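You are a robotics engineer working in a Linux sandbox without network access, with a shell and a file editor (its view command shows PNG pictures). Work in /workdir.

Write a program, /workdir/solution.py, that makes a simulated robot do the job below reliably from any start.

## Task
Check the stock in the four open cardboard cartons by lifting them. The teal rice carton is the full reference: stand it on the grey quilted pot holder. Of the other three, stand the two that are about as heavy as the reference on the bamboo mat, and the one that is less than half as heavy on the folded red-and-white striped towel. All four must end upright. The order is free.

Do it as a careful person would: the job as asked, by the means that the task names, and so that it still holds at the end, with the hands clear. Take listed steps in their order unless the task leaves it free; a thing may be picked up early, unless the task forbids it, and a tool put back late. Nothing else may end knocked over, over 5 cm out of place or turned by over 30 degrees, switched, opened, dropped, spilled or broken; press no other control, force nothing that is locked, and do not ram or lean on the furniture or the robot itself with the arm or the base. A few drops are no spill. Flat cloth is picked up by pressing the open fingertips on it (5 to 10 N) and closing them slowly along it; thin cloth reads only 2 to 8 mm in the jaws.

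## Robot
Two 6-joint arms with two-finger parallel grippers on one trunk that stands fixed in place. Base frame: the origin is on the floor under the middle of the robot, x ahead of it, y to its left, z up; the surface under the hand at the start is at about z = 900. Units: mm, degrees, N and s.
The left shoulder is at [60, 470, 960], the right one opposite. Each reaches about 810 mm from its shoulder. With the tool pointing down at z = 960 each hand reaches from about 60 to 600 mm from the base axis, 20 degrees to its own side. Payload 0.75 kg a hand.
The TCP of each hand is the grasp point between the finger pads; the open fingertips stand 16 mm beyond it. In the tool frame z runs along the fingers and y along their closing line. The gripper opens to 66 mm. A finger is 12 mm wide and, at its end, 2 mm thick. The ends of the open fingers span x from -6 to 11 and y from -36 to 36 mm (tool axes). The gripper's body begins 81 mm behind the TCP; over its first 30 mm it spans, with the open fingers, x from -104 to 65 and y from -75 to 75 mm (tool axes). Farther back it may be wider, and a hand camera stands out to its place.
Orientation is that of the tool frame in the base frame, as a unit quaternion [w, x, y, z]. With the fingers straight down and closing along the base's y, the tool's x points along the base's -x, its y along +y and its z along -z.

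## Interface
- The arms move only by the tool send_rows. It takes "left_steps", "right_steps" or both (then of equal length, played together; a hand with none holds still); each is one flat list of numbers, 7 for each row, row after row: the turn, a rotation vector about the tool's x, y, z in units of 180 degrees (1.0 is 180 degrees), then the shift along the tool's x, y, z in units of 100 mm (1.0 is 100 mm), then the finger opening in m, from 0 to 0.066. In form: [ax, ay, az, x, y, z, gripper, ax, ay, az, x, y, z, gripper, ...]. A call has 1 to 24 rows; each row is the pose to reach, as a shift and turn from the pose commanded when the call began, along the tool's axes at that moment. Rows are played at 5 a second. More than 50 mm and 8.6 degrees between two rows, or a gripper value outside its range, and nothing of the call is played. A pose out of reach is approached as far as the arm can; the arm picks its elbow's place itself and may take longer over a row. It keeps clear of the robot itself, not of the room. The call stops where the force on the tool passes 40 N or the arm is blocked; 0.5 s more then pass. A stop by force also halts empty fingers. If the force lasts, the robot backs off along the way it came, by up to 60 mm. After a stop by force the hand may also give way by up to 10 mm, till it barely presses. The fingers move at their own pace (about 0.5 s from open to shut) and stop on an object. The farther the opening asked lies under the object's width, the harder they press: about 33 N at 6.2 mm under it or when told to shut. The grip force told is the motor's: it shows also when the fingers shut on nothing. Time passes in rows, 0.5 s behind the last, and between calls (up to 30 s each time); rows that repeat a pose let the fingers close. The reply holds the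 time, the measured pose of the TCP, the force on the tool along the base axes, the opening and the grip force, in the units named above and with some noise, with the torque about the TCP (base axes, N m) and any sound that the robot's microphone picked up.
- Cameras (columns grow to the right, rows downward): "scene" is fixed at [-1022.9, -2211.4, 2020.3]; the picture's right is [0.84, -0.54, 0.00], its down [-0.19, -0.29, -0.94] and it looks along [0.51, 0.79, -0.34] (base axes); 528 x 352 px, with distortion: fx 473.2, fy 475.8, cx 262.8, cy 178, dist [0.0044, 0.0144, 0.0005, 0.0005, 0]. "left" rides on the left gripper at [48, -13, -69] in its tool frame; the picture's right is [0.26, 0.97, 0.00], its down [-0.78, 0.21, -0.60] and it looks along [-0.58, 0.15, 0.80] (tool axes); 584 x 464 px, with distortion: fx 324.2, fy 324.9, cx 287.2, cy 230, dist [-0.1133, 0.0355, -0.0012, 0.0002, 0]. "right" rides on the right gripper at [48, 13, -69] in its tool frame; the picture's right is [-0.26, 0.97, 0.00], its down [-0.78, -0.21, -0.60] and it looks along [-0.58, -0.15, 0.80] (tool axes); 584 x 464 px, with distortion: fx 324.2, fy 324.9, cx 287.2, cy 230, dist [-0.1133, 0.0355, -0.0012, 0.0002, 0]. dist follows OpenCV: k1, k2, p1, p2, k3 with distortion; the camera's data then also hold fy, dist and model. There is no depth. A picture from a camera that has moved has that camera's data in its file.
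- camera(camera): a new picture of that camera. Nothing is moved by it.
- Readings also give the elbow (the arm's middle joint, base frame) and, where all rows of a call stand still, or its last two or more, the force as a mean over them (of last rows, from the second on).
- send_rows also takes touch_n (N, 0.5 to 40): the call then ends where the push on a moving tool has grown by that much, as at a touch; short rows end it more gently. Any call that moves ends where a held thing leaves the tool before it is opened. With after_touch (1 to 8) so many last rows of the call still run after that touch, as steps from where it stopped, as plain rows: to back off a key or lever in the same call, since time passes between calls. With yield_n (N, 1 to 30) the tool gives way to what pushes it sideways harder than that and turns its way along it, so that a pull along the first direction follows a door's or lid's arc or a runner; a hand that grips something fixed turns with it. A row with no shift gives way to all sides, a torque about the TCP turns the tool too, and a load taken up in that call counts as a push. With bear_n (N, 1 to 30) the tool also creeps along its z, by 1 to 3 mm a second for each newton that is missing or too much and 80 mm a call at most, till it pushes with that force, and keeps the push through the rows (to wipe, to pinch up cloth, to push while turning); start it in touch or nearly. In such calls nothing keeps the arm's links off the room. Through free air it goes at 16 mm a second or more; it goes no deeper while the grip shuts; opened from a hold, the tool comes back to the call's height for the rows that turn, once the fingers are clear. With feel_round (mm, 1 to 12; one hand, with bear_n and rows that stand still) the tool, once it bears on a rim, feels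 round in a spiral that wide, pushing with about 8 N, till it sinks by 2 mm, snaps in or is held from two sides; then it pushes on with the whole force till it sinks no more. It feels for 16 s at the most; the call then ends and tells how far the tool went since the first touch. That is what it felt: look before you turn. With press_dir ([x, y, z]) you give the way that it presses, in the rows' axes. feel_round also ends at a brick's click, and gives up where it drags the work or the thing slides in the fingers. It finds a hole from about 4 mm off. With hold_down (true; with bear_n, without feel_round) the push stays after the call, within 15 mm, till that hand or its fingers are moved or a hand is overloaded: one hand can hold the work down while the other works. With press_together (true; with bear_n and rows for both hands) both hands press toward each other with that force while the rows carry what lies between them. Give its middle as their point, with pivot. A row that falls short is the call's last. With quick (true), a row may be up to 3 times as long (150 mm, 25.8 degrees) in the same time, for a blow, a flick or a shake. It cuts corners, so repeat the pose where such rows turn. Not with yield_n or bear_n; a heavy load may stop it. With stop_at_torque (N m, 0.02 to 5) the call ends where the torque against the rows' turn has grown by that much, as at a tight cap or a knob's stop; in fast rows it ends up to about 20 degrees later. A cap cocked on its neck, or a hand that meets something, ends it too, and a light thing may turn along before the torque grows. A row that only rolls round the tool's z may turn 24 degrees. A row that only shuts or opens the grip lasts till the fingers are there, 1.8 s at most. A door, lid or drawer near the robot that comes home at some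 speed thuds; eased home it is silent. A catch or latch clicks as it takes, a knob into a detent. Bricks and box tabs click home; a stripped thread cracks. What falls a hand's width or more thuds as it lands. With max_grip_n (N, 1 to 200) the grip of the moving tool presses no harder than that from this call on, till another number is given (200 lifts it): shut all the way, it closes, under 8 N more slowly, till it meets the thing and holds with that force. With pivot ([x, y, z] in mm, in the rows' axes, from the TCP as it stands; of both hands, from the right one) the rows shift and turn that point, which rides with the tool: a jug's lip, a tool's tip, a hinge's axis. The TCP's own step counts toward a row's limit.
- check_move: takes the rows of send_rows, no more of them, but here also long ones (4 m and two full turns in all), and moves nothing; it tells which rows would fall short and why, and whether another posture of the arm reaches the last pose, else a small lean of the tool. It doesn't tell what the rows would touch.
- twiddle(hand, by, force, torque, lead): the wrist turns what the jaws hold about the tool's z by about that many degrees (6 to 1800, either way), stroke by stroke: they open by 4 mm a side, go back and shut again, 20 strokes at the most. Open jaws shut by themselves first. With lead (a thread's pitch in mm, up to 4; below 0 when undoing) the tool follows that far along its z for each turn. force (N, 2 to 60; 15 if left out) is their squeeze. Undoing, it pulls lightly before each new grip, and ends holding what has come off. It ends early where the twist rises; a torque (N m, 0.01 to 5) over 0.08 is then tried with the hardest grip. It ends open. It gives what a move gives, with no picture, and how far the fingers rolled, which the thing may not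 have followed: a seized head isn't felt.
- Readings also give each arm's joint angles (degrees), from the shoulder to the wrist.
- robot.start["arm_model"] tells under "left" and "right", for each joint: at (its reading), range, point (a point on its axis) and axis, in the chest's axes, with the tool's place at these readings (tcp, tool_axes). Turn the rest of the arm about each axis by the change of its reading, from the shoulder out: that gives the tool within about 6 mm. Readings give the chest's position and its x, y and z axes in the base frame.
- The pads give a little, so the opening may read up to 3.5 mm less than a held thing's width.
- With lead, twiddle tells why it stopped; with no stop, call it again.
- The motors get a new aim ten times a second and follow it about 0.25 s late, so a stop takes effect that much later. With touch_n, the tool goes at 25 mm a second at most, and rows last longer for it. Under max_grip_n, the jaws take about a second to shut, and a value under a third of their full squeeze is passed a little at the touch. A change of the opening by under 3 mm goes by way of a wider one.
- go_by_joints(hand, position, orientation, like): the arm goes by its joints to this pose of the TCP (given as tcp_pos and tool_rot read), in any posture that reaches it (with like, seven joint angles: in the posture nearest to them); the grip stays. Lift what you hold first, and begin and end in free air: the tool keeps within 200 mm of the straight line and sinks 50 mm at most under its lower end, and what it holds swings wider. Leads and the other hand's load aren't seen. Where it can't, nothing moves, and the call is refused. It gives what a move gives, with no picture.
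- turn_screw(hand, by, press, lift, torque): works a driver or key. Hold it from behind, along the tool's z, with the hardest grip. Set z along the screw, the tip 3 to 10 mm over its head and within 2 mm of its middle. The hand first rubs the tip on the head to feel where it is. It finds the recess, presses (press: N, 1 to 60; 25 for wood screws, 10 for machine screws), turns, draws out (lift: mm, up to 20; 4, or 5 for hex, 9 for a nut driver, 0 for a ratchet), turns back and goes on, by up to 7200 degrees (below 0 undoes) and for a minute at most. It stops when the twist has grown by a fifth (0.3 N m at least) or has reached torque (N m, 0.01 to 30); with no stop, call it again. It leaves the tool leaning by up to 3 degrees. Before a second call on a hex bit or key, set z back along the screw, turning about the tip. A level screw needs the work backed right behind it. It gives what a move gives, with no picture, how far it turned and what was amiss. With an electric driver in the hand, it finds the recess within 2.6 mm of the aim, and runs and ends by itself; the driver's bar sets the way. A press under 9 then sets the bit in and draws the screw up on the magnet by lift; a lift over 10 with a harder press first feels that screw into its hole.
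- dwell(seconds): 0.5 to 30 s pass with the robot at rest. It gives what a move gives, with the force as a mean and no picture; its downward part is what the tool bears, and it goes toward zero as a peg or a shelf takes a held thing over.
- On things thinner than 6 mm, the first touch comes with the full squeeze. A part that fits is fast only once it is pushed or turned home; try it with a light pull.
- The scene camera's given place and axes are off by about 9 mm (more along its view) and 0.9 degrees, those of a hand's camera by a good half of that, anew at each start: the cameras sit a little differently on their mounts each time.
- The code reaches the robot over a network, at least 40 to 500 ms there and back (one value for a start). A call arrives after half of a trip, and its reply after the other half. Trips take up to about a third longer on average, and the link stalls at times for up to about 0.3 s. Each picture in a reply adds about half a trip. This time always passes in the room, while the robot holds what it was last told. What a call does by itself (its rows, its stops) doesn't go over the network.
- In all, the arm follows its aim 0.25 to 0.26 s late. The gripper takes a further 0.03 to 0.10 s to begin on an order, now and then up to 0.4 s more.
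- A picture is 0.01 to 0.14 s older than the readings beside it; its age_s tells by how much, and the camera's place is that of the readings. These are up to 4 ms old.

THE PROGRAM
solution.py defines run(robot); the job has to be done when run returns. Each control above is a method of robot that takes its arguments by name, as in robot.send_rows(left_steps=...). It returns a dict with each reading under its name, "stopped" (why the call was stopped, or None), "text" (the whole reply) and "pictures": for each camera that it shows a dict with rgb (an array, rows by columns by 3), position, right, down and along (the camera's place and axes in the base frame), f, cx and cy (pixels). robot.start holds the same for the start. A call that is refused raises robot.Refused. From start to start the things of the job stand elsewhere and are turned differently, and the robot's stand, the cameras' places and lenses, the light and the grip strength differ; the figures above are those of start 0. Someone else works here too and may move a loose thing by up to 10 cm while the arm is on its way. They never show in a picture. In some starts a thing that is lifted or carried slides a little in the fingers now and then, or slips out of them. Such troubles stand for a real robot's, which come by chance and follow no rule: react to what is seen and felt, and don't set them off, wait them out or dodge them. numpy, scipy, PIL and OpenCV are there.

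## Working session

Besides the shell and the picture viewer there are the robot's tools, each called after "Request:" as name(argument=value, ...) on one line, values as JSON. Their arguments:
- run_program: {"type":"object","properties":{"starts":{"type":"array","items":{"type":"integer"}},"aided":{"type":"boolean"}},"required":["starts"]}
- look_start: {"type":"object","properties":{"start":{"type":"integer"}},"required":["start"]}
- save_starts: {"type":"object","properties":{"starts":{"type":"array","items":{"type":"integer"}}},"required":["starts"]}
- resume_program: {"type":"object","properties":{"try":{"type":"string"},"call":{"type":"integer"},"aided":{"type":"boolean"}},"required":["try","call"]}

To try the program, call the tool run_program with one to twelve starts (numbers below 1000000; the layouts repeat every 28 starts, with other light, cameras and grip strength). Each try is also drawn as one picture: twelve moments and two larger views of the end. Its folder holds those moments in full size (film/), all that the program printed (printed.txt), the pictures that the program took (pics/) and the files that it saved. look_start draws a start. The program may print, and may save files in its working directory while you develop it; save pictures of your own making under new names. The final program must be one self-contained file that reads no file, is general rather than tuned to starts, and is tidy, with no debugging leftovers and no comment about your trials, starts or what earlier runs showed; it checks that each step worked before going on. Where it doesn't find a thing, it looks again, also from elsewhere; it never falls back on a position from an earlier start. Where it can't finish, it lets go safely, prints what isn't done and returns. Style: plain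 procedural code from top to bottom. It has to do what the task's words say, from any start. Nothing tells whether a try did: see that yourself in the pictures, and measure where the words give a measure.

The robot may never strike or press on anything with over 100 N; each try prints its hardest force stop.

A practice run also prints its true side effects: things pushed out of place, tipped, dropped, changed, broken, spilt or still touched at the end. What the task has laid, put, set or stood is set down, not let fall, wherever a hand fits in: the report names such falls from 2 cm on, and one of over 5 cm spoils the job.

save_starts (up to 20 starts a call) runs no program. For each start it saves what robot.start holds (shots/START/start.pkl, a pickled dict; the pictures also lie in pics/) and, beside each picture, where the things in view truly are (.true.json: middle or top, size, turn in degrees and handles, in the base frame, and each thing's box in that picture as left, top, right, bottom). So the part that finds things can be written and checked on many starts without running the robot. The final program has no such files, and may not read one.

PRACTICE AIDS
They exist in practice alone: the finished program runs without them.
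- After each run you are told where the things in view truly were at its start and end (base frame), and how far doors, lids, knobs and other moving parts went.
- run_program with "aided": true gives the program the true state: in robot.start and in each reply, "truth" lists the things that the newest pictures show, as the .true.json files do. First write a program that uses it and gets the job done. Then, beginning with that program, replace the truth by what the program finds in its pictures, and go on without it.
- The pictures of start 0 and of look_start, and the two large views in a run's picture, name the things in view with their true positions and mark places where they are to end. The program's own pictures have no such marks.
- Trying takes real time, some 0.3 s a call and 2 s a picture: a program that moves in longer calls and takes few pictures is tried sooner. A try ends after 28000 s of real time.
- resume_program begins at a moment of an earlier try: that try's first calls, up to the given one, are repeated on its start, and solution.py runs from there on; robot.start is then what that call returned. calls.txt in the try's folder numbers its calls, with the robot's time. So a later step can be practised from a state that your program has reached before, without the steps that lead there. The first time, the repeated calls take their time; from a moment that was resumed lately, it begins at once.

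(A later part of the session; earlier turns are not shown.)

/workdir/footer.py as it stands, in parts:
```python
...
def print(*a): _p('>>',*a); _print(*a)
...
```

```bash
cd /workdir && cat src/4_plan.py; cat footer.py; cat ed.py mk.sh r.sh
```

```text
# ---------------------------------------------------------------- planning

def hand_balls(hand, opening):
    """Balls (x, y, z in the tool frame, radius) that cover the gripper's body and its fingers."""
    body = [(54, -13 * SIDE[hand], -80, 17), (-88, 0, -123, 33), (-50, 0, -130, 24),
            (0, 0, -145, 42), (0, 0, -200, 45)]
    body += [(x, y, -96, 18) for x, y in grid((-14, 14), (-63, -32, 0, 32, 63))]
    fingers = [(2.5 + x * (7.5 + 0.17 * back), y * (opening / 2 + 1 + 0.18 * back), 16 - back, 1 + 0.2 * back)
               for x, y, back in grid((-1, 1), (-1, 1), (0, 20, 42, 66))]
    return np.array(body), np.array(fingers)


def gap_to_box(points, size):
    """Distance from points of a standing thing's own frame to that thing, below 0 inside it."""
    beyond = abs(points) - np.multiply(size, [0.5, 0.5, 1])
    return np.linalg.norm(np.maximum(beyond, 0), axis=-1) + np.minimum(beyond.max(-1), 0)


def gap_to_cartons(points, things, but=None):
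    gap = np.full(points.shape[:-1], 500.0)
    for name in CARTONS:
        if name in things and name != but:
            size = SIZE[name] + ground_under(things[name], things) * UP
            gap = np.minimum(gap, gap_to_box(seen_from(points, things[name]), size))
    return gap


def hand_gap(hand, position, axes, opening, things, but=None):
    """Least distance between the gripper and the cartons, for each pose."""
    balls = np.vstack(hand_balls(hand, opening))
    middles = position[..., None, :] + balls[:, :3] @ np.swapaxes(axes, -1, -2)
    return (gap_to_cartons(middles, things, but) - balls[:, 3]).min(-1)


def footprint(name, places):
    return placed(outline(*SIZE[name][:2], counts=(7, 3), span=1.0)[0], places)


def margin_on(pad, name, places, things):
    """How far inside the pad's edge a carton stands at each place, below 0 where it juts out."""
    local = seen_from(footprint(name, places), things[pad])
    return (np.divide(SIZE[pad][:2], 2) - abs(local[..., :2])).min((-1, -2))


def grip_pose(grip, places, rise):
    """The tool's pose for a grip on a carton that is this high over the counter at each place."""
    position = placed(grip.tcp[None], places)[..., 0, :] + np.multiply.outer(rise, UP)
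    return position, turn(2, places[..., 2]) @ grip.axes


def hover_pose(grip, places, things, over_rim):
    """The pose on the way in or out of a grip where the fingertips are this high over the rim."""
    half = (grip.depth + over_rim) / 2
    position, axes = grip_pose(grip, places, ground_under(places, things) + half)
    return position + half * axes[..., 2] / axes[..., 2:, 2], axes


def grips_on(name):
    """Ways to hold a carton over its middle: by either long wall or, if it is slim, across both."""
    length, width, height = SIZE[name]
    for hand in SIDE:
        body, _ = hand_balls(hand, 0)
        for heading, tilt, side in grid((0, 180), range(-65, 66, 5), (-1, 0, 1)):
            play = (JAWS_WIDE - width) / 2 if side == 0 else 14.0
            axes = turn(2, heading) @ turn(1, 90 - tilt) @ TOOL_AHEAD
            past_end_wall = (length / 2 - 20) / np.tan(np.radians(abs(tilt) + 20)) - 7
            for depth in range(36, 17, -3):
                tcp = [0, side * (width - WALL) / 2, height - depth] - axes @ PINCH_POINT
                body_gap = (gap_to_box(tcp + body[:, :3] @ axes.T, SIZE[name]) - body[:, 3]).min()
                if play > 4 and body_gap > 8 and (side == 0 or depth < past_end_wall):
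                    cost = abs(tilt - 5) / 50 + ((36 - depth) / 12) ** 2 + ((14 - play) / 5.3) ** 2
                    yield SimpleNamespace(hand=hand, tcp=tcp, axes=axes, depth=depth, cost=cost, tilt=tilt,
                                          width=WALL if side else width, play=play,
                                          opening=2 * play + (WALL if side else width))
                    break


def shortfall(value, least, ample):
    """A cost that is 0 from an ample value on, 1 at the least that will do and infinite under it."""
    return np.where(value < least, np.inf, ramp(value, ample, least) ** 2)


def strain(hand, pose, laden=False):
    """A cost for joints near their limits and, with a load, for a nearly stretched arm."""
    joints = joints_for(hand, *pose)
    return 2 * shortfall(joint_margin(joints), 0, 22) + laden * (np.maximum(56 - joints[..., 2], 0) / 9) ** 2


def reach_cost(name, grip, places, things):
    """How awkward it is to take or leave the carton at each place with this grip."""
    cost = strain(grip.hand, grip_pose(grip, places, CARRY_HEIGHT), laden=True)
    able = np.isfinite(cost)
    if able.any():
        low = grip_pose(grip, places[able], ground_under(places[able], things))
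        hover = hover_pose(grip, places[able], things, HOVER)
        gap = np.minimum(hand_gap(grip.hand, *low, grip.opening, things, name),
                         hand_gap(grip.hand, *hover, JAWS_WIDE, things, name))
        cost[able] = (np.max([cost[able], strain(grip.hand, low), strain(grip.hand, hover)], axis=0)
                      + 4 * shortfall(gap, 5, 30))
    return cost


def grip_costs(name, grips, things):
    """How awkward each grip is for lifting the carton. Leaning far out, the shoulder is too weak to lift."""
    leans = np.array([joints_for(grip.hand, *grip_pose(grip, things[name], 0))[1] for grip in grips])
    return ([grip.cost + reach_cost(name, grip, things[name][None], things)[0] for grip in grips]
            + 5 * ramp(leans, 32, 42) ** 2)


def front_edge(things):
    """The counter reaches at least this near to the robot, since things stand on it."""
    return min(footprint(name, place)[:, 0].min() for name, place in things.items())


def low_route(name, grip, goal, things):
    """Places along the best way to carry the carton just over the counter, and that way's cost."""
    start = things[name]
    turning = wrap(goal[2] - start[2])
    share = np.linspace(0, 1, 16)[1:, None]
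    routes = []
    for turned in (turning, turning - 360 * np.sign(turning)):
        end = np.r_[goal[:2], start[2] + turned]
        bends = grid((-50, 0, 70, 140), (-120, -50, 0, 50, 120), (0, turned / 2))
        for bend in np.vstack([start + bends, (start + end) / 2 + bends - turned / 2 * UP]):
            routes.append(np.vstack([start, start + share * (bend - start), bend + share * (end - bend)]))
    routes = np.array(routes)
    routes = routes[routes[..., 0].min(1) > front_edge(things) + 20]
    pose = grip_pose(grip, routes, CARRY_HEIGHT)
    jumps = abs(np.diff(joints_for(grip.hand, *pose), axis=1)).max((1, 2))
    gap = np.minimum(gap_to_cartons(footprint(name, routes), things, name).min(-1),
                     hand_gap(grip.hand, *pose, grip.width, things, name))
    steps = np.linalg.norm(np.diff(routes, axis=1), axis=-1) + 0.1
    toll = 1 + strain(grip.hand, pose, laden=True) + 8 * shortfall(gap, min(gap[0, 0] - 3, 16), 50)
    cost = (toll[:, 1:] * steps).sum(1) / 500 + np.where(jumps > 60, np.inf, 0)
    return routes[cost.argmin()], cost.min()


def with_room(name, places, cost, things):
    """The places that are free of the other cartons, and their cost with the crowding added."""
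    cost = cost + 2 * shortfall(gap_to_cartons(footprint(name, places), things, name).min(-1), 24, 100)
    return places[np.isfinite(cost)], cost[np.isfinite(cost)]


def places_on(pad, name, things):
    """Free places for a carton on a pad, with a cost for standing near its edge."""
    length, width, _ = SIZE[pad]
    spots = grid(np.linspace(-0.42, 0.42, 25) * length, np.linspace(-0.36, 0.36, 17) * width, [0])
    places = (placed(spots, things[pad])[:, None] * [1, 1, 0]
              + np.outer(things[pad][2] + np.arange(0, 360, 15), UP)).reshape(-1, 3)
    margin = margin_on(pad, name, places, things)
    ample = min(margin.max(), 45)
    off_middle = np.linalg.norm(places[:, :2] - things[pad][:2], axis=1) * (pad != "mat")
    return with_room(name, places, 3 * shortfall(margin, min(6, ample - 6), ample) + off_middle / 15, things)


def stopovers(name, things):
    """Free places on the bare counter between the arms, where a carton can change grips or hands."""
    places = grid(range(300, 521, 30), range(-300, 301, 40), range(0, 360, 20))
    feet = footprint(name, places)
    room = np.min([feet[..., 0] - front_edge(things) + 5]
                  + [gap_to_box(seen_from(feet, things[pad]), SIZE[pad]) for pad in PADS if pad in things], axis=(0, 2))
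    return with_room(name, places, shortfall(room, 5, 25), things)


def cost_to_follower(places, follower, pad, things):
    """How much harder each of these places on the pad makes it for the carton that comes next."""
    grips = list(grips_on(follower))
    spots, spot_costs = places_on(pad, follower, things)
    alone = {name: place for name, place in things.items() if name in PADS or name == follower}
    costs = np.min([np.full(len(spots), 12.0)]
                   + [cost + spot_costs + reach_cost(follower, grip, spots, alone)
                      for grip, cost in zip(grips, grip_costs(follower, grips, alone)) if cost < 12], axis=0)
    spots, costs = spots[costs < 12], costs[costs < 12]
    apart = np.linalg.norm(places[:, None, :2] - spots[:, :2], axis=-1)
    return (costs + 12 * ramp(apart, 135, 100)).min(1, initial=12) - costs.min(initial=12)


def plan_carry(name, grips, places, place_costs, things):
    """The cheapest of these grips with a way to one of these places, or None."""
    effort = np.linalg.norm(places[:, :2] - things[name][:2], axis=1) + abs(wrap(places[:, 2] - things[name][2]))
    options = []
    for grip, cost in zip(grips, grip_costs(name, grips, things)):
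        if np.isfinite(cost):
            totals = cost + place_costs + reach_cost(name, grip, places, things)
            for _ in range(3):
                if np.isfinite(totals).any():
                    k = (totals + effort / 500).argmin()
                    options.append((totals[k] + effort[k] / 700, totals[k], grip, places[k]))
                    totals[np.linalg.norm(places - places[k], axis=1) < 60] = np.inf
    best, lowest = None, np.inf
    for at_least, cost, grip, place in sorted(options, key=lambda option: option[0])[:25]:
        if at_least < lowest - 0.3:
            route, route_cost = low_route(name, grip, place, things)
            if cost + route_cost < lowest:
                lowest = cost + route_cost
                best = SimpleNamespace(name=name, grip=grip, route=route, cost=lowest)
    return best


def plan_move(name, pad, follower, things):
    """A plan that takes a standing carton to its pad or, where that is safer, to a stopover first."""
    grips = list(grips_on(name))
    places, place_costs = places_on(pad, name, things)
    if not len(places):
        return None
    if follower:
        place_costs += cost_to_follower(places, follower, pad, things)
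    plans = [plan_carry(name, grips, places, place_costs, things)]
    if plans[0] is None or plans[0].cost > 2 * REGRIP_COST:
        stops, stop_costs = stopovers(name, things)
        onward = np.min([grip.cost + reach_cost(name, grip, stops, things)
                         + (place_costs + reach_cost(name, grip, places, things)).min() for grip in grips], axis=0)
        first = plan_carry(name, grips, stops, stop_costs + onward + REGRIP_COST, things)
        second = first and plan_carry(name, grips, places, place_costs, {**things, name: first.route[-1]})
        if second:
            first.cost = max(first.cost, REGRIP_COST + second.cost)
            plans.append(first)
    return min(filter(None, plans), key=lambda plan: plan.cost, default=None)


def pad_for(name, weights):
    """The pad that a carton belongs on. Till the weights tell, the smallest is taken for the light one."""
    if name == REFERENCE:
        return "pot holder"
    in_between = LIGHT_SHARE * weights.get(REFERENCE, LIKELY_FULL_WEIGHT)
    light = min(set(CARTONS) - {REFERENCE}, key=lambda other: (weights.get(other, in_between), np.prod(SIZE[other])))
    return "towel" if name == light else "mat"


def unfinished(things, weights):
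    """The cartons that aren't both weighed and seen standing on their pad."""
    def stands_on(pad, name):
        return name in things and pad in things and margin_on(pad, name, things[name], things) > -OVERHANG

    return [name for name in CARTONS if name not in weights or not stands_on(pad_for(name, weights), name)]


def next_move(things, weights, failures):
    """The plan for the first carton that is easy to move, else for the least awkward one."""
    waiting = {name: pad_for(name, weights) for name in unfinished(things, weights) if name in things}
    plans = []
    for name, pad in waiting.items():
        follower = next((other for other in waiting if other != name and waiting[other] == pad), None)
        plan = plan_move(name, pad, follower, things) if pad in things else None
        if plan:
            plan.cost += failures[name] - 3 * (name == REFERENCE)
            plans.append(plan)
            if plan.cost < 2:
                break
    return min(plans, key=lambda plan: plan.cost, default=None)


# ================= DEV FOOTER
import pickle as _pk, time as _tm, traceback as _tb
np.set_printoptions(suppress=True,precision=1,linewidth=200)
_LOG=[]; _T={}; _OUT=[]; _S=SimpleNamespace(cell=None,tag='',clock=0)
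_N={'frag':'rice','past':'pasta','dish':'tablets','tea ':'tea','bamb':'mat','fold':'towel','pot ':'pot holder'}
def _p(*a): _OUT.append(' '.join(str(x) for x in a))
class _Proxy:
    def __init__(s,r): s.r=r; s.start=r.start; s.Refused=r.Refused; s.note('start',r.start)
    def note(s,n,r):
        e=dict(r); e['tag']=_S.tag; e['call']=n; _LOG.append(e); _S.clock=r.get('clock',_S.clock)
        t=r.get('truth') or []
        for x in (t['things'] if isinstance(t,dict) else t):
            k=_N.get(x['name'][:4])
            if k and 'yaw' in x and 'rack' not in x['name']:
                v=np.array([*x['centre'],x['yaw'],x['tilt']]); v[2]-=900+SIZE[k][2]/2
                if k in _T and np.abs(v-_T[k])[:3].max()>3 and not (_S.tag.split()+[''])[0] in('lift','carry','set_down','dip') : _p('   !! moved',k,_T[k],'->',v,'in',_S.tag,'call',len(_LOG)-1)
                elif k in _T and np.abs(v-_T[k])[:3].max()>3 and k not in _S.tag: _p('   !! moved other',k,_T[k],'->',v,'in',_S.tag,'call',len(_LOG)-1)
                _T[k]=v
        if r.get('stopped'): _p('   !! STOP',len(_LOG)-1,_S.tag,r['stopped'][:90])
    def __getattr__(s,n):
        def f(**k):
            r=getattr(s.r,n)(**k); s.note(n,r); return r
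        return f
def _wrap(n,before=None,after=None):
    g=globals()[n]
    def f(*a,**k):
        if before: before(*a,**k)
        r=g(*a,**k)
        if after: after(r,*a,**k)
        return r
    globals()[n]=f
def _tag(t): _S.tag=t; _p('--',t,'call',len(_LOG)-1,'t',_S.clock)
def _err(n,p):
    if n not in _T: return ''
    d=p-_T[n][[0,1,3]]; d[2]=wrap(d[2],180 if n in CARTONS else 90)
    if n=='pot holder': d[:2]-=(turn(2,_T[n][3])@[0,-9.5,0])[:2]
    return d
def _sv(cell): _S.cell=cell; _tag('survey')
_wrap('survey',_sv,lambda r,cell:_p('   links',[len(v.links) for v in cell.views],'cross',sum(o.hand!=v.hand for v in cell.views for o,_,_ in v.links)))
_wrap('best_place',None,lambda r,n,views,things,reach=None:_p('   find',n,len(views),len(views[-1].links),reach,r[0],'err',_err(n,r[0]),(r[1]*100).astype(int)))
for _n in ('close_in','grasp','carry'):
    _wrap(_n,lambda cell,name,*a,_n=_n:_tag(_n+' '+name),(lambda r,cell,name,*a:_tag('lift '+name)) if _n=='grasp' else None)
_wrap('shift_carton',lambda cell,p:_p('PLAN',p.name,p.grip.hand,'tilt',p.grip.tilt,'depth',p.grip.depth,'w',p.grip.width,p.route[0],p.route[15],p.route[-1],'cost',round(p.cost,1)))
def _mv(r,cell,hand,poses,pace):
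    n=_S.tag.split()[-1]; R=cell.reading
    _p('   mv',len(_LOG)-1,'miss',r,'y%.1f'%(r@poses[-1][1][:,1]),'pos',true_pose(cell,hand)[0],'el',round(read_joints(cell,hand)[2]),'F',np.round(R[hand+'_contact_force']).astype(int),'S%.1f'%felt_support(cell,hand),'g',R[hand+'_grip_width'],R[hand+'_finger_force'],'T',_T.get(n,''))
_wrap('move',None,_mv)
_wrap('felt_load',None,lambda r,cell,hand,s:_p('   load',r and round(r,2)))
_wrap('lower',lambda cell,name,grip,f:_tag(('dip ' if f>0 else 'set_down ')+name),lambda r,cell,name,grip,f:f<0 and _tag('let_go '+name))
_run=run; _print=print
def print(*a): _p('>>',*a); _print(*a)
def run(robot):
    t=_tm.process_time()
    try: _run(_Proxy(robot))
    except Exception: _p(_tb.format_exc()); raise
    finally:
        _p('cpu',round(_tm.process_time()-t)); open('dev.txt','w').write('\n'.join(_OUT)+'\n'); _pk.dump(_LOG,open('log.pkl','wb'))
import re
def sub(f,a,b):
    s=open(f).read(); assert s.count(a)==1,(f,a,s.count(a)); open(f,'w').write(s.replace(a,b))
def func(f,name,new):
    s=open(f).read(); m=re.search(r'^def '+name+r'\(.*?(?=^def |\Z)',s,re.S|re.M); assert m,name
    tail='\n\n\n' if m.end()<len(s) else '\n'
    open(f,'w').write(s[:m.start()]+(new.strip('\n')+tail if new.strip() else '')+s[m.end():])
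B,C,F,P,M,J=['src/'+n+'.py' for n in '1_base 2_calib 3_find 4_plan 5_move 6_job'.split()]
cat src/*.py footer.py > solution.py
python3 rep.py $1 > v/r.txt; grep -v "^  [a-z][a-z][a-z] [lr] .*looks2.* gerr\[[ -]*[0-5] [ -]*[0-5] [ -]*[0-7]\].* h[23][0-9]-[34][0-9] .*F[123][0-9]$" v/r.txt | sed 's/cpu.*//; s/ t[01]\b//g'; python3 w6.py $1 | grep -v "towel . . 120\|holder . . 120"; date
```

```bash
cd /workdir && cat src/2_calib.py src/3_find.py
```

```text
# ---------------------------------------------------------------- pictures and calibration

def error_basis(hand, joints, point):
    """Shift and turn of a point on the hand for one unit of each unknown of that arm.

    The unknowns are the joints' offsets, their give under the arm's weight, a twist of the
    fingers and, in the last six columns, the camera's seat on its mount.
    """
    arm = arm_at(hand, joints)
    pivots = [shoulder(hand)] * 2 + [arm.elbow] + [arm.wrist] * 3
    hand_middle = (arm.wrist + arm.tcp) / 2

    def about(axis, pivot):
        return np.r_[np.radians(1) * np.cross(axis, point - pivot), axis]

    hinges = np.array([about(axis, pivot) for axis, pivot in zip(arm.hinges, pivots)])
    levers = np.array([np.cross(UP, hand_middle - pivot) @ axis
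                       for axis, pivot in zip(arm.hinges, pivots)])
    offsets = hinges.T * [0.7, 0.6, 0.6, 2, 1.5, 2.5]
    give = (hinges.T * levers)[:, 1:5] / [800, 500, 100, 100]
    twist = np.array([about(axis, arm.tcp) for axis in arm.axes.T]).T * 0.5
    mount = np.kron(np.diag([3.0, 0.35]), arm.axes)
    return np.hstack([offsets, give, twist, mount])


def pixel_rays(view, pixels):
    flat = cv2.undistortPoints(np.reshape(pixels, (-1, 1, 2)).astype(float), view.lens, view.dist)
    return np.c_[flat[:, 0], np.ones(len(flat))]


def project(view, points):
    """Column, row and depth of base-frame points in a view."""
    local = ((points - view.eye) @ view.axes).astype(np.float32)
    depth = local[..., 2]
    x, y = (np.clip(local[..., k] / np.maximum(depth, 1), -2, 2) for k in (0, 1))
    k1, k2, p1, p2 = (float(k) for k in view.dist[:4])
    r2 = x * x + y * y
    gain = 1 + r2 * (k1 + r2 * k2) + 2 * (p1 * y + p2 * x)
    (fx, _, cx), (_, fy, cy) = view.lens[:2].tolist()
    return fx * (x * gain + p2 * r2) + cx, fy * (y * gain + p1 * r2) + cy, depth


def on_counter(eye, directions):
    return eye + directions * (COUNTER - eye[..., 2:]) / np.minimum(directions[..., 2:], -1e-3)


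def ramp(values, zero, one):
    return np.clip((values - zero) / (one - zero), 0, 1)


def colour_maps(view):
    """Soft colour classes of a view's pixels, with the bare counter as the white reference."""
    rgb = cv2.GaussianBlur(view.rgb.astype(np.float32), (0, 0), 0.8) + 1
    spots = on_counter(view.eye, view.rays @ view.axes.T)
    near = (abs(spots[..., 0] - 500) < 250) & (abs(spots[..., 1]) < 600)
    sample = rgb[::2, ::2]
    pale = (sample.min(-1) > 0.75 * sample.max(-1)) & (sample.min(-1) > 80)
    chosen = next((mask for mask in (pale & near, pale) if mask.sum() > 300), None)
    white = np.full(3, 180.0) if chosen is None else np.percentile(sample[chosen], 60, axis=0)
    balanced = (rgb / white).astype(np.float32)
    hue, saturation, value = cv2.split(cv2.cvtColor(balanced, cv2.COLOR_RGB2HSV))
    vivid = ramp(saturation, 0.15, 0.3) * ramp(saturation * value, 0.04, 0.09)

    def band(low, high):
        return vivid * ramp(abs(wrap(hue - (low + high) / 2)) - (high - low) / 2, 6, -2)

    maps = {"rice": band(165, 200), "pasta": band(75, 150), "tablets": band(210, 245),
            "towel": band(-25, 10), "mat": band(27, 60) * ramp(value, 0.45, 0.65),
            "tea": (1 - vivid) * ramp(value, 0.35, 0.55),
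            "pot holder": ramp(saturation, 0.3, 0.2) * ramp(value, 0.15, 0.3) * ramp(value, 0.9, 0.7)}
    printed = maps["rice"] + maps["pasta"] + maps["tablets"] + maps["towel"]
    maps["hollow"] = (1 - printed) * ramp(value, 0.75, 0.45)
    maps["bare"] = (1 - vivid) * ramp(value, 0.6, 0.85)
    maps["light"] = np.log(value + 0.1) + printed
    maps["value"] = value
    return maps


def make_view(picture, hand=None, joints=None):
    """A picture with its camera, its colour classes and, for a hand's camera, the counter's speckles."""
    view = SimpleNamespace(rgb=np.ascontiguousarray(picture["rgb"], np.uint8), hand=hand, links=[])
    view.lens = np.array([[picture["f"], 0, picture["cx"]],
                          [0, picture.get("fy", picture["f"]), picture["cy"]], [0, 0, 1]])
    view.dist = np.array(picture.get("dist", np.zeros(5)), float)
    view.eye = view.read_eye = np.array(picture["position"], float)
    view.axes = view.read_axes = np.array([picture["right"], picture["down"], picture["along"]]).T
    rows, columns = np.mgrid[:view.rgb.shape[0]:2, :view.rgb.shape[1]:2]
    view.rays = pixel_rays(view, np.stack([columns, rows], -1)).reshape(rows.shape + (3,))
    view.maps = colour_maps(view)
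    if hand:
        view.basis = error_basis(hand, joints, view.eye)
        view.own_error = np.zeros(6)
        find_speckles(view)
    return view


def find_speckles(view):
    """Note the rays and looks of the speckles on the bare counter, as they would show from straight above."""
    xs, ys = np.arange(150, 950, GRAIN), np.arange(-800, 800, GRAIN)
    columns, rows, distance = project(view, grid(xs, ys, [COUNTER]).reshape(len(xs), len(ys), 3))
    columns[distance < 20] = -1
    bare = cv2.erode(cv2.medianBlur((view.maps["tea"] > 0.9).astype(np.uint8), 7), np.ones((5, 5), np.uint8))
    grey, bare = (cv2.remap(layer.astype(np.float32), columns, rows, cv2.INTER_LINEAR)
                  for layer in (cv2.cvtColor(view.rgb, cv2.COLOR_RGB2GRAY), bare))

    def local_mean(layer, width):
        return cv2.GaussianBlur(layer * bare, (0, 0), width) / (cv2.GaussianBlur(bare, (0, 0), width) + 1e-4)

    detail = local_mean(grey, 1) - local_mean(grey, 5)
    detail = np.clip(128 + 40 * bare * detail / np.sqrt(local_mean(detail ** 2, 10) + 0.1), 0, 255).astype(np.uint8)
    sift = cv2.SIFT_create(2500)
    spots = sorted({key.pt for key in sift.detect(detail, (bare > 0.99).astype(np.uint8))})
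    view.marks = sift.compute(detail, [cv2.KeyPoint(*spot, 4, 0) for spot in spots])[1] if spots else None
    points = np.reshape([(xs[0] + row * GRAIN, ys[0] + column * GRAIN, COUNTER) for column, row in spots], (-1, 3))
    local = (points - view.eye) @ view.axes
    view.speckles = local / local[:, 2:]


def link_views(view, other):
    """Note in view.links the rays of the speckles that both views show."""
    if min(len(view.speckles), len(other.speckles)) < 20:
        return
    here, there = (on_counter(v.eye, v.speckles @ v.axes.T)[:, :2].astype(np.float32)
                   for v in (view, other))
    close = np.hypot(here[:, :1] - there[:, 0], here[:, 1:] - there[:, 1]) < 130
    nearest = cv2.BFMatcher().knnMatch(view.marks, other.marks, 2, mask=close.astype(np.uint8))
    pairs = np.array([(m[0].queryIdx, m[0].trainIdx) for m in nearest
                      if len(m) == 2 and m[0].distance < 0.75 * m[1].distance])
    if len(pairs) < 15:
        return
    _, agree = cv2.findHomography(here[pairs[:, 0]], there[pairs[:, 1]], cv2.RANSAC, 2.0)
    if agree is not None and agree.sum() >= 15:
        pairs = pairs[agree[:, 0] > 0]
        pairs = pairs[::1 + len(pairs) // 60]
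        view.links.append((other, view.speckles[pairs[:, 0]], other.speckles[pairs[:, 1]]))


def correct_view(view, arm_error):
    change = view.basis @ arm_error + view.own_error * VIEW_SLACK
    view.eye = view.read_eye + change[:3]
    view.axes = from_rotvec(change[3:]) @ view.read_axes


def calibrate(views, arm_errors):
    """Adjust the arms' unknowns and the views till the shared speckles meet on the counter."""
    order = {id(view): k for k, view in enumerate(views)}
    links = [(view, other, a, b) for view in views for other, a, b in view.links if id(other) in order]
    links += [(other, view, b, a) for view, other, a, b in links]
    unknowns = np.concatenate([arm_errors["left"], arm_errors["right"]] + [v.own_error for v in views])
    effect = np.zeros((len(views), 6, len(unknowns)))
    for k, view in enumerate(views):
        shared, own = ARM_UNKNOWNS * (view.hand == "right"), 2 * ARM_UNKNOWNS + 6 * k
        effect[k, :, shared:shared + ARM_UNKNOWNS] = view.basis
        effect[k, :, own:own + 6] = np.diag(VIEW_SLACK)
    nudges = np.vstack([np.zeros(12), np.eye(12) * 0.01]).reshape(13, 2, 6)
    shifts = nudges[:, :, None, :3]
    turns = from_rotvec(nudges[..., 3:].reshape(-1, 3)).reshape(13, 2, 3, 3)
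    for tolerance in (30, 10, 4, 2, 1, 0.7, 0.7, 0.7):
        normal, gradient = np.eye(len(unknowns)), unknowns.copy()
        for view, other, rays, other_rays in links:
            directions = rays @ (turns[:, 0] @ view.axes).transpose(0, 2, 1)
            spots = on_counter(view.eye + shifts[:, 0], directions)
            local = (spots - other.eye - shifts[:, 1]) @ (turns[:, 1] @ other.axes)
            miss = (local[..., :2] / local[..., 2:] - other_rays[:, :2]) * other.lens[0, 0]
            weight = np.repeat(1 / (1 + (miss[0] ** 2).sum(-1) / tolerance ** 2), 2)
            slope = (miss[1:] - miss[0]).reshape(12, -1) / 0.01
            both = np.vstack([effect[order[id(view)]], effect[order[id(other)]]])
            normal += both.T @ ((slope * weight) @ slope.T) @ both
            gradient += both.T @ (slope @ (weight * miss[0].ravel()))
        unknowns = unknowns - np.linalg.solve(normal, gradient)
        arm_errors["left"], arm_errors["right"] = unknowns[:2 * ARM_UNKNOWNS].reshape(2, -1)
        for view, own in zip(views, unknowns[2 * ARM_UNKNOWNS:].reshape(-1, 6)):
            view.own_error = own
            correct_view(view, arm_errors[view.hand])


# ---------------------------------------------------------------- finding the things

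def finger_mask(views):
    """The pixels that are dark in every view of one hand: its own fingers."""
    dark = np.max([view.maps["value"] for view in views], axis=0) < 0.55
    dark = cv2.morphologyEx(dark.astype(np.uint8), cv2.MORPH_OPEN, np.ones((5, 5), np.uint8))
    _, labels = cv2.connectedComponents(dark)
    from_below = np.isin(labels, labels[-3]) & (dark > 0)
    return cv2.dilate(from_below.astype(np.uint8), np.ones((7, 7), np.uint8)) > 0


def sight_depth(view, cartons):
    """How far each second pixel sees before it meets the fingers or one of these cartons."""
    depth = np.where(view.hidden[::2, ::2], 0.0, np.inf)
    for name, place in cartons.items():
        length, width, height = SIZE[name]
        eye = seen_from(view.eye, place)
        rays = view.rays @ (view.axes.T @ turn(2, place[2])) + 1e-9
        low = (np.array([-length / 2, -width / 2, 0]) - eye) / rays
        high = (np.array([length / 2, width / 2, height + 3]) - eye) / rays
        enter, leave = np.minimum(low, high).max(-1), np.maximum(low, high).min(-1)
        depth = np.where((enter < leave) & (leave > 0), np.minimum(depth, enter), depth)
    return depth


def outline(length, width, counts=(7, 4), span=0.8):
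    """Points along the sides of a level rectangle, and their outward normals."""
    points, normals = [], []
    for side in (-1, 1):
        points += [(t * length / 2, side * width / 2, 0) for t in np.linspace(-span, span, counts[0])]
        points += [(side * length / 2, t * width / 2, 0) for t in np.linspace(-span, span, counts[1])]
        normals += [(0, side, 0)] * counts[0] + [(side, 0, 0)] * counts[1]
    return np.array(points, float), np.array(normals, float)


def ground_under(places, things):
    """Thickness of the pad under the middle of each place, 0 on the bare counter."""
    ground = np.zeros(np.shape(places)[:-1])
    for pad in PADS:
        if pad in things:
            within = (abs(seen_from(places, things[pad]))[..., :2] < np.divide(SIZE[pad][:2], 2)).all(-1)
            ground = np.maximum(ground, within * SIZE[pad][2])
    return ground


def sample(view, depth, layer, points):
    """A map's values where the points show in the view, and whether they are in sight."""
    columns, rows, distance = project(view, points)
    height, width = view.rgb.shape[:2]
    visible = (columns > 1) & (columns < width - 2) & (rows > 1) & (rows < height - 2) & (distance > 20)
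    columns, rows = columns * visible, rows * visible
    visible &= distance < depth[rows.astype(int) // 2, columns.astype(int) // 2] + 8
    return cv2.remap(view.maps[layer], columns, rows, cv2.INTER_LINEAR), visible


def pooled(samples, unseen):
    """Each point's mean over the views that show it, and whether any does."""
    count = sum(visible.astype(float) for _, visible in samples)
    total = sum(values * visible for values, visible in samples)
    return (total + 0.05 * unseen) / (count + 0.05), count > 0


def likeness(name, places, sights, things, blur):
    """For each place: how well edges, filling and colour match the thing, and the share in sight."""
    length, width, height = SIZE[name]
    carton = name in CARTONS
    top = MOUTH[name] if carton else (length, width)
    edge, normals = outline(*top) if carton else outline(*top, counts=(10, 10), span=0.75)
    rise = (ground_under(places, things) * carton)[:, None, None] * UP + height * UP
    inner, outer = (placed(edge + side * blur * normals, places) + rise for side in (-1, 1))
    filling = placed(grid(np.linspace(-0.36, 0.36, 4), (-0.3, 0.05, 0.3), [0]) * [*top, 0], places) + rise
    layer, sign = (name, 1) if name in ("mat", "towel") else ("light", -1)
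    steps = []
    for view, depth in sights:
        (inside, seen_in), (outside, seen_out) = (sample(view, depth, layer, p) for p in (inner, outer))
        steps.append((np.clip(sign * (inside - outside) / 0.5, -1, 1), seen_in & seen_out))
    edges, seen = pooled(steps, 0.25)
    filled, _ = pooled([sample(v, d, "hollow" if carton else name, filling) for v, d in sights], 0.5)
    if carton:
        flaps, normals = outline((length + top[0]) / 2, (width + top[1]) / 2, (5, 3), 0.7)
        flaps = placed(flaps, places) + rise - 15 * UP
        normals = normals @ turn(2, -places[:, 2]) + 0.2 * UP
        total, count = 0.4, 1.0
        for view, depth in sights:
            values, visible = sample(view, depth, name, flaps)
            towards = view.eye - flaps
            weight = visible * ramp((normals * towards).sum(-1) / np.linalg.norm(towards, axis=-1), 0.1, 0.5)
            total, count = total + (values * weight).sum(-1), count + weight.sum(-1)
        colour = total / count
    else:
        border = placed(edge + 14 * normals, places)
        colour = pooled([sample(v, d, "bare", border) for v, d in sights], 0.5)[0].mean(-1)
    return np.stack([edges.mean(-1), filled.mean(-1), colour, seen.mean(-1)], -1)


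def best_place(name, views, things, reach=None):
    """Where the views fit the thing best, anywhere or within reach of its last place, and its likeness."""
    others = {other: things[other] for other in CARTONS if other in things and other != name}
    sights = [(view, sight_depth(view, others)) for view in views]
    carton = name in CARTONS
    step = SIZE[name][0] / 18
    area = np.add.outer(things[name][:2], (-reach, reach)) if reach else WORK_AREA
    spots = grid(*(np.arange(low, high, step) for low, high in area), [0])
    middle = grid((-11, 0, 11), (-11, 0, 11), [SIZE[name][2]])
    middles = placed(middle, spots) + (ground_under(spots, things) * carton)[:, None, None] * UP
    likely = pooled([sample(v, d, "hollow" if carton else name, middles) for v, d in sights],
                    0.5 if reach else 0.0)[0].mean(-1)
    spots = spots[np.argsort(-likely)[:min(2500, max(20, (likely > 0.3).sum()))]]
    yaws = np.arange(0, 180, 10)
    scores = np.array([likeness(name, spots + yaw * UP, sights, things, step * 0.8) @ LIKENESS_WEIGHTS for yaw in yaws])
    places, scores = spots + yaws[scores.argmax(0), None] * UP, scores.max(0)
    results = []
    for _ in range(4):
        place = places[scores.argmax()]
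        scores[np.linalg.norm(places[:, :2] - place[:2], axis=1) < 2.5 * step] = -np.inf
        for scale, blur in ((0.5, 0.6), (0.25, 0.4), (0.12, 0.3), (0.06, 0.3)):
            tries = place + grid(*[range(-2, 3)] * 3) * [step, step, 10] * scale
            parts = likeness(name, tries, sights, things, blur * step)
            fit = parts @ LIKENESS_WEIGHTS
            place = np.average(tries, axis=0, weights=np.exp((fit - fit.max()) / 0.02))
        results.append((place, parts[fit.argmax()]))
    return max(results, key=lambda result: result[1] @ LIKENESS_WEIGHTS)


def find(name, views, things, reach=None):
    """The thing's place if the views show it clearly, else None. One view from above shows little colour."""
    place, parts = best_place(name, views, things, reach)
    edges, _, colour, seen = parts
    if name in things:
        place[2] = things[name][2] + wrap(place[2] - things[name][2], 180)
    clear = parts @ LIKENESS_WEIGHTS > 0.9 + 0.3 * seen and seen > 0.4
    if name in CARTONS:
        clear = clear and edges > 0.25 + 0.15 * seen and (len(views) == 1 or colour > 0.45)
    return place if clear else None
```

```bash
cd /workdir && grep -v "   find" runs/022_start107/dev.txt | sed -n 1,75p | cut -c1-190; ls runs/022_start107 runs/022_start107/pics | head -40
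```

```text
-- survey call 6 t 14.4
   links [0, 1, 2, 3, 4, 5, 6, 7] cross 16
PLAN rice left tilt 5.0 depth 36 w 4.0 [371.3 224.4  31.1] [371.3 224.4  31.1] [380.8 472.2  49.2] cost -2.5
-- close_in rice call 26 t 50.9
   mv 29 miss [0.7 1.4 2.3] y0.9 pos [ 356.4  243.3 1107.9] el 78 F [ 2 -1  6] S5.0 g 66.0 0.1 T [ 371.  230.    0. -150.    0.]
   load 1.24
-- grasp rice call 34 t 78.9
   mv 36 miss [-0.8  0.7  3. ] y1.0 pos [ 358.3  244.3 1096.2] el 80 F [ 12 -12   8] S-3.3 g 32.0 0.2 T [ 371.  230.    0. -150.    0.]
   mv 37 miss [ 0.9 -1.1 -2.5] y-1.4 pos [ 357.7  246.7 1073.2] el 87 F [ 7 -5  3] S-3.0 g 32.0 0.1 T [ 371.  230.    0. -150.    0.]
   mv 38 miss [ 1.4 -0.8 -0.9] y-1.4 pos [ 357.6  246.7 1059.1] el 89 F [ 2 -1  6] S4.4 g 32.0 0.1 T [ 371.  230.    0. -150.    0.]
   mv 39 miss [-0.2  0.2  0.4] y0.3 pos [ 359.6  245.9 1048.8] el 91 F [ 1 -2  6] S4.9 g 32.0 0.1 T [ 371.  230.    0. -150.    0.]
-- lift rice call 40 t 90.1
   mv 41 miss [0.1 0.9 4.8] y0.7 pos [ 359.3  245.2 1086.4] el 82 F [-12  10 -14] S-4.2 g 2.8 31.8 T [ 373.  232.   20. -150.    0.]
   mv 42 miss [-1.   1.7  4.2] y2.0 pos [ 360.4  244.4 1087. ] el 82 F [10 -8  0] S-8.8 g 2.8 31.7 T [ 375.  231.   21. -149.    0.]
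   load 7.36
-- dip rice call 46 t 103.7
   mv 47 miss [ 0.1 -1.3 -0.5] y-1.2 pos [ 359.3  247.4 1078. ] el 85 F [ 14 -11   1] S-10.0 g 2.8 31.5 T [ 374.  234.   12. -149.    0.]
   mv 48 miss [-0.   0.4  0. ] y0.4 pos [ 359.4  245.6 1070. ] el 87 F [ 14 -12   2] S-10.2 g 2.8 32.1 T [ 374.  232.    4. -150.    0.]
   mv 49 miss [-0.5 -0.5 -4.1] y-0.2 pos [ 359.9  246.6 1066.1] el 88 F [ 9 -8 14] S6.1 g 2.8 31.6 T [ 374.  232.    0. -150.    0.]
   mv 50 miss [-0.1 -0.8 -4.8] y-0.6 pos [ 359.5  246.9 1066. ] el 88 F [ 6 -3 14] S9.7 g 2.8 32.1 T [ 374.  232.    0. -150.    0.]
   mv 51 miss [-0.4 -1.  -5.5] y-0.6 pos [ 359.8  247.  1066.7] el 88 F [ 0  3 13] S14.3 g 2.8 32.2 T [ 374.  232.    0. -150.    0.]
>> The rice carton needs another go: it slid down in the fingers.
-- set_down rice call 52 t 113.9
-- let_go rice call 52 t 113.9
   mv 53 miss [1.3 0.1 2.2] y-0.6 pos [ 355.8  244.6 1108. ] el 79 F [ -9   8 -10] S-2.6 g 31.7 0.1 T [ 374.  232.    0. -150.    0.]
-- survey call 56 t 122.2
   links [0, 1, 2, 3, 4, 5, 6, 7] cross 16
PLAN rice left tilt 5.0 depth 36 w 4.0 [373.6 226.5  31.3] [376.9 349.5  40.3] [380.1 472.5  49.4] cost -1.5
-- close_in rice call 76 t 158.4
   mv 79 miss [ 0.   1.1 -0.3] y0.9 pos [ 359.9  246.3 1110.5] el 78 F [1 0 6] S5.4 g 65.8 0.1 T [ 374.  232.    0. -150.    0.]
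   load 1.22
-- grasp rice call 84 t 180.8
   mv 86 miss [0.  0.1 2.7] y0.1 pos [ 360.4  247.4 1096.5] el 80 F [ 9 -8  8] S0.2 g 31.7 0.0 T [ 374.  232.    0. -150.    0.]
   mv 87 miss [-0.2 -0.5  0.6] y-0.4 pos [ 361.6  248.6 1070.2] el 87 F [ 12 -10   6] S-4.4 g 31.7 0.1 T [ 374.  232.    0. -150.    0.]
   mv 88 miss [ 0.7 -0.5  0.6] y-0.8 pos [ 361.2  248.9 1057.6] el 89 F [ 4 -4  5] S1.5 g 31.7 0.0 T [ 374.  232.    0. -150.    0.]
   mv 89 miss [-0.3 -0.  -1.6] y0.1 pos [ 362.5  248.6 1050.8] el 90 F [ 0 -1  6] S5.9 g 31.7 0.1 T [ 374.  232.    0. -150.    0.]
-- lift rice call 90 t 191.7
   mv 91 miss [-0.1 -1.   5.5] y-0.8 pos [ 362.4  249.6 1085.7] el 82 F [-12  10 -14] S-4.5 g 3.6 32.1 T [ 374.  231.   36. -150.    1.]
   mv 92 miss [ 0.6 -0.7  4.4] y-0.9 pos [ 361.7  249.3 1086.8] el 82 F [  2   0 -10] S-11.5 g 3.6 32.4 T [ 374.  231.   37. -149.    1.]
   mv 93 miss [-0.7  1.2 -0.2] y1.4 pos [ 363.   247.4 1091.4] el 82 F [  4  -4 -10] S-13.2 g 3.6 32.0 T [ 377.  228.   42. -149.    2.]
   load 7.4
-- dip rice call 97 t 206.9
   mv 98 miss [-0.4  0.1 -1.5] y0.3 pos [ 362.7  248.5 1083.2] el 84 F [ 15 -12   2] S-10.7 g 3.5 31.9 T [ 376.  229.   34. -149.    2.]
   mv 99 miss [ 0.9 -0.2  2.1] y-0.7 pos [ 361.3  248.8 1073.1] el 86 F [ 16 -12   2] S-11.4 g 3.5 32.0 T [ 375.  229.   24. -149.    2.]
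   mv 100 miss [ 0.2 -1.  -1.5] y-0.9 pos [ 362.1  249.6 1066.6] el 87 F [ 9 -7  1] S-6.2 g 3.5 31.9 T [ 376.  230.   17. -149.    2.]
   mv 101 miss [-0.1 -0.7 -1.7] y-0.6 pos [ 362.3  249.3 1062.8] el 88 F [ 1 -2  2] S0.7 g 3.5 31.4 T [ 376.  229.   14. -149.    2.]
>> The rice carton weighs 6.2 N.
-- carry rice call 101 t 213.7
   mv 102 miss [ 1.2 -0.5  3.2] y-1.1 pos [ 361.1  249.8 1081. ] el 84 F [-10   6 -14] S-6.3 g 3.5 32.4 T [ 374.  230.   32. -149.    2.]
   mv 103 miss [-0.9  1.  -3.1] y1.3 pos [ 363.5  304.1 1087.3] el 90 F [11 -8  2] S-6.9 g 2.8 31.6 T [ 379.  295.    3. -145.    2.]
   !! moved other pot holder [371.  476.    0.5  93.    0. ] -> [369.  485.    0.5  94.    0. ] in carry rice call 104
   mv 104 miss [-0.2 -0.  -0.8] y0.1 pos [ 363.2  360.8 1084.9] el 95 F [12 -8  5] S-4.1 g 2.8 32.2 T [ 382.  346.    2. -142.    2.]
   !! moved other pot holder [369.  485.    0.5  94.    0. ] -> [354.  533.    0.5 108.    0. ] in carry rice call 105
   mv 105 miss [ 1.3  0.4 -0.1] y-0.6 pos [ 362.3  423.9 1084.3] el 99 F [12 -6  7] S-1.8 g 2.8 32.0 T [ 387.  408.    2. -137.    5.]
   !! moved other pot holder [354.  533.    0.5 108.    0. ] -> [329.  577.    0.5 126.    0. ] in carry rice call 106
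   mv 106 miss [ 0.4  0.8 -0.6] y0.3 pos [ 363.8  486.9 1084.7] el 99 F [ 6 -4  2] S-1.4 g 2.8 31.7 T [ 390.  474.    2. -132.    5.]
-- set_down rice call 106 t 223.8
   mv 107 miss [ 0.2  0.7 -7.1] y0.3 pos [ 363.9  487.1 1083.8] el 100 F [ 2 -4 24] S22.8 g 2.8 32.2 T [ 390.  474.    2. -132.    5.]
-- let_go rice call 107 t 225.5
   !! moved rice [ 390.  474.    2. -132.    5.] -> [ 394.  470.    0. -132.    1.] in let_go rice call 108
   mv 109 miss [ 2.2 -1.5  2.1] y-2.6 pos [ 360.3  487.3 1119. ] el 92 F [-11   1  -9] S-1.7 g 30.7 0.0 T [ 395.  469.    0. -132.    0.]
-- survey call 112 t 235.3
   links [0, 1, 2, 3, 4, 5, 6, 7] cross 16
PLAN tea right tilt 25.0 depth 36 w 4.0 [ 408.5 -103.1    3.5] [ 419.  -355.6    3.5] [ 429.6 -368.     4.6] cost 1.2
-- close_in tea call 132 t 271.3
   mv 135 miss [-0.1  1.9  5. ] y1.9 pos [ 392.7 -134.9 1012.7] el 87 F [12 14  3] S-8.9 g 66.0 0.2 T [ 405.  -98.    0. -178.    0.]
   load 1.65
-- grasp tea call 140 t 302.5
   mv 142 miss [-1.5  2.  -0.7] y2.0 pos [ 395.7 -133.3 1007.3] el 88 F [1 1 8] S6.9 g 32.0 0.1 T [ 405.  -98.    0. -178.    0.]
   mv 143 miss [-0.2  2.4  0.3] y2.4 pos [ 401.  -133.3  978. ] el 91 F [0 1 6] S5.4 g 32.0 0.0 T [ 405.  -98.    0. -178.    0.]
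   mv 144 miss [-2.6  2.2  3.3] y2.3 pos [ 406.4 -133.   962.4] el 91 F [-2 -2  4] S5.7 g 32.0 0.0 T [ 405.  -98.    0. -178.    0.]
   mv 145 miss [-1.9  0.1  1.1] y0.2 pos [ 407.8 -130.8  955.6] el 92 F [0 2 6] S5.0 g 32.0 0.3 T [ 405.  -98.    0. -178.    0.]
-- lift tea call 146 t 314.0
   mv 147 miss [-1.4  2.   7.2] y2.0 pos [ 407.2 -132.7  991.5] el 86 F [ 0  1 -9] S-9.8 g 3.8 31.8 T [ 406. -100.   38. -179.    1.]
   mv 148 miss [-0.7  1.5 -0.1] y1.6 pos [ 406.5 -132.3  998.7] el 87 F [11 13  0] S-11.0 g 3.8 32.1 T [ 405. -100.   45. -179.    2.]
runs/022_start107:
calls.txt
dev.txt
film
film.png
log.pkl
pics
printed.txt
solution.py

runs/022_start107/pics:
000_left.json
000_left.png
000_right.json
000_right.png
000_scene.json
000_scene.png
010_left.json
010_left.png
013_left.json
013_left.png
015_left.json
015_left.png
018_left.json
018_left.png
023_right.json
023_right.png
026_right.json
026_right.png
028_right.json
028_right.png
031_right.json
031_right.png
037_left.json
037_left.png
045_left.json
045_left.png
075_left.json
075_left.png
078_left.json
```

```bash
cd /workdir && cat > w7.py <<'EOF'
import sys,glob,re,numpy as np
H={'rice':170,'pasta':190,'tablets':175,'tea':78}
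rows=[]
for b in sys.argv[1:]:
  for f in sorted(glob.glob(f'runs/{b}_start*/dev.txt')):
    tag='';seq=[]
    def flush():
        if seq:
            out=[]
            for s in seq:
                if not out or abs(s[0]-out[-1][0])>4 or abs(s[1]-out[-1][1])>0.25: out.append(s)
            print(f.split('/')[1],name,'tilt',tilt,'d',depth,'w',w,' '.join('%s(%d,%.1f)'%(s[2],s[0],s[1]) for s in out))
    for l in open(f):
        if l.startswith('PLAN'):
            flush(); seq=[]
            p=l.split(); name=p[1]; tilt=float(p[4]); depth=int(p[6]); w=float(p[8])
        if l.startswith('--'): tag=l.split()[1]
        if l.startswith('   mv') and tag in('lift','carry','dip'):
            try:
                pos=np.array(re.search(r'pos \[(.*?)\]',l).group(1).split(),float); T=np.array(re.search(r'T \[(.*?)\]',l).group(1).split(),float)
            except Exception: continue
            g=float(re.search(r' g (\S+)',l).group(1))
            t=np.radians(tilt); tip=pos[2]-15*np.cos(t)
            eff=900+T[2]+H[name]-tip
            seq.append((eff,g,tag[0]))
    flush()
EOF
python3 w7.py 018 019 020 021 022 > v/w7.txt; wc -l v/w7.txt; grep ") .*)" v/w7.txt | cut -c1-150
```

```text
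178 v/w7.txt
018_start23 tea tilt 25.0 d 36 w 4.0 l(37,4.0) c(38,3.6)
018_start23 pasta tilt 60.0 d 36 w 56.0 c(34,54.8) c(28,54.8)
018_start24 pasta tilt 50.0 d 36 w 56.0 l(35,54.8) c(39,54.8)
018_start26 tablets tilt 35.0 d 30 w 4.0 l(28,5.2) c(24,5.2)
018_start26 pasta tilt 55.0 d 36 w 56.0 l(36,54.9) c(31,54.7)
018_start5 tablets tilt 35.0 d 30 w 4.0 l(28,5.3) c(25,4.9) c(25,5.3)
018_start5 pasta tilt -30.0 d 27 w 4.0 l(28,5.3) c(24,4.9)
018_start8 rice tilt 5.0 d 36 w 4.0 l(37,3.6) c(37,3.2)
019_start13 rice tilt 5.0 d 36 w 4.0 l(37,3.5) c(38,3.2) c(33,4.1)
019_start13 tablets tilt -40.0 d 24 w 4.0 l(22,2.7) c(18,2.7)
019_start13 pasta tilt 50.0 d 36 w 56.0 l(34,54.8) c(30,54.8) c(24,54.8)
019_start17 rice tilt 5.0 d 36 w 4.0 l(38,3.6) c(34,4.2)
019_start19 tablets tilt 35.0 d 30 w 4.0 l(27,5.3) c(22,5.3)
019_start21 tea tilt 5.0 d 36 w 4.0 l(37,4.1) c(37,3.8)
019_start27 pasta tilt 50.0 d 36 w 56.0 l(34,54.8) c(30,54.8)
019_start38 pasta tilt 55.0 d 36 w 56.0 l(35,54.8) c(30,54.6) c(25,54.6)
019_start38 tablets tilt 40.0 d 24 w 4.0 l(22,5.0) c(18,2.7)
019_start44 tablets tilt 30.0 d 36 w 4.0 l(34,5.0) c(35,5.3)
020_start19 pasta tilt 55.0 d 36 w 56.0 l(34,54.9) c(27,54.6) c(28,54.9) c(22,54.6)
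020_start28 pasta tilt 30.0 d 27 w 4.0 l(-5,2.4) l(-18,0.0)
020_start29 tablets tilt 30.0 d 36 w 4.0 l(32,5.1) d(32,5.4)
020_start34 tea tilt 5.0 d 36 w 4.0 l(39,3.6) c(39,3.2)
021_start4 rice tilt 5.0 d 36 w 4.0 l(17,18.1) l(14,2.7)
021_start4 tea tilt 5.0 d 36 w 4.0 l(19,17.8) l(14,17.8) l(14,2.4)
021_start4 tablets tilt -35.0 d 30 w 4.0 l(17,18.1) l(11,18.1) l(10,2.7) d(11,3.0) d(11,2.7)
021_start4 pasta tilt 25.0 d 33 w 4.0 l(13,18.1) l(13,2.7)
021_start6 rice tilt 15.0 d 36 w 4.0 l(13,18.0) l(13,2.8)
021_start6 tea tilt 5.0 d 36 w 4.0 l(22,18.0) l(15,18.0) l(15,2.2) d(15,2.5)
021_start6 tablets tilt 40.0 d 24 w 4.0 l(8,18.2) l(5,2.8)
021_start6 pasta tilt -65.0 d 36 w 56.0 l(29,66.0) l(20,66.0) l(19,49.8)
022_start101 rice tilt 5.0 d 36 w 4.0 l(38,3.0) d(35,3.6) c(35,3.3)
022_start102 tablets tilt 35.0 d 30 w 4.0 l(27,5.3) c(-14,0.0)
022_start104 tablets tilt 35.0 d 30 w 4.0 l(29,5.1) c(24,5.1)
022_start104 pasta tilt 25.0 d 33 w 4.0 l(32,5.1) c(27,5.1)
022_start106 rice tilt 5.0 d 36 w 4.0 l(38,3.4) d(38,3.1) c(34,3.9)
022_start107 rice tilt 5.0 d 36 w 4.0 l(35,3.6) c(0,2.8)
022_start107 rice tilt 5.0 d 36 w 4.0 l(38,3.1) d(35,3.4)
022_start108 rice tilt 5.0 d 36 w 4.0 l(36,3.6) c(33,4.4)
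022_start108 tablets tilt -40.0 d 24 w 4.0 l(26,5.2) c(-23,0.0)
022_start108 tablets tilt -40.0 d 24 w 4.0 l(28,5.2) c(-24,0.0)
022_start109 pasta tilt 50.0 d 36 w 56.0 l(35,54.7) c(-13,0.0)
022_start110 tea tilt 5.0 d 36 w 4.0 l(37,4.0) l(39,3.6)
022_start111 tablets tilt 30.0 d 36 w 4.0 l(35,4.2) c(36,4.5)
```

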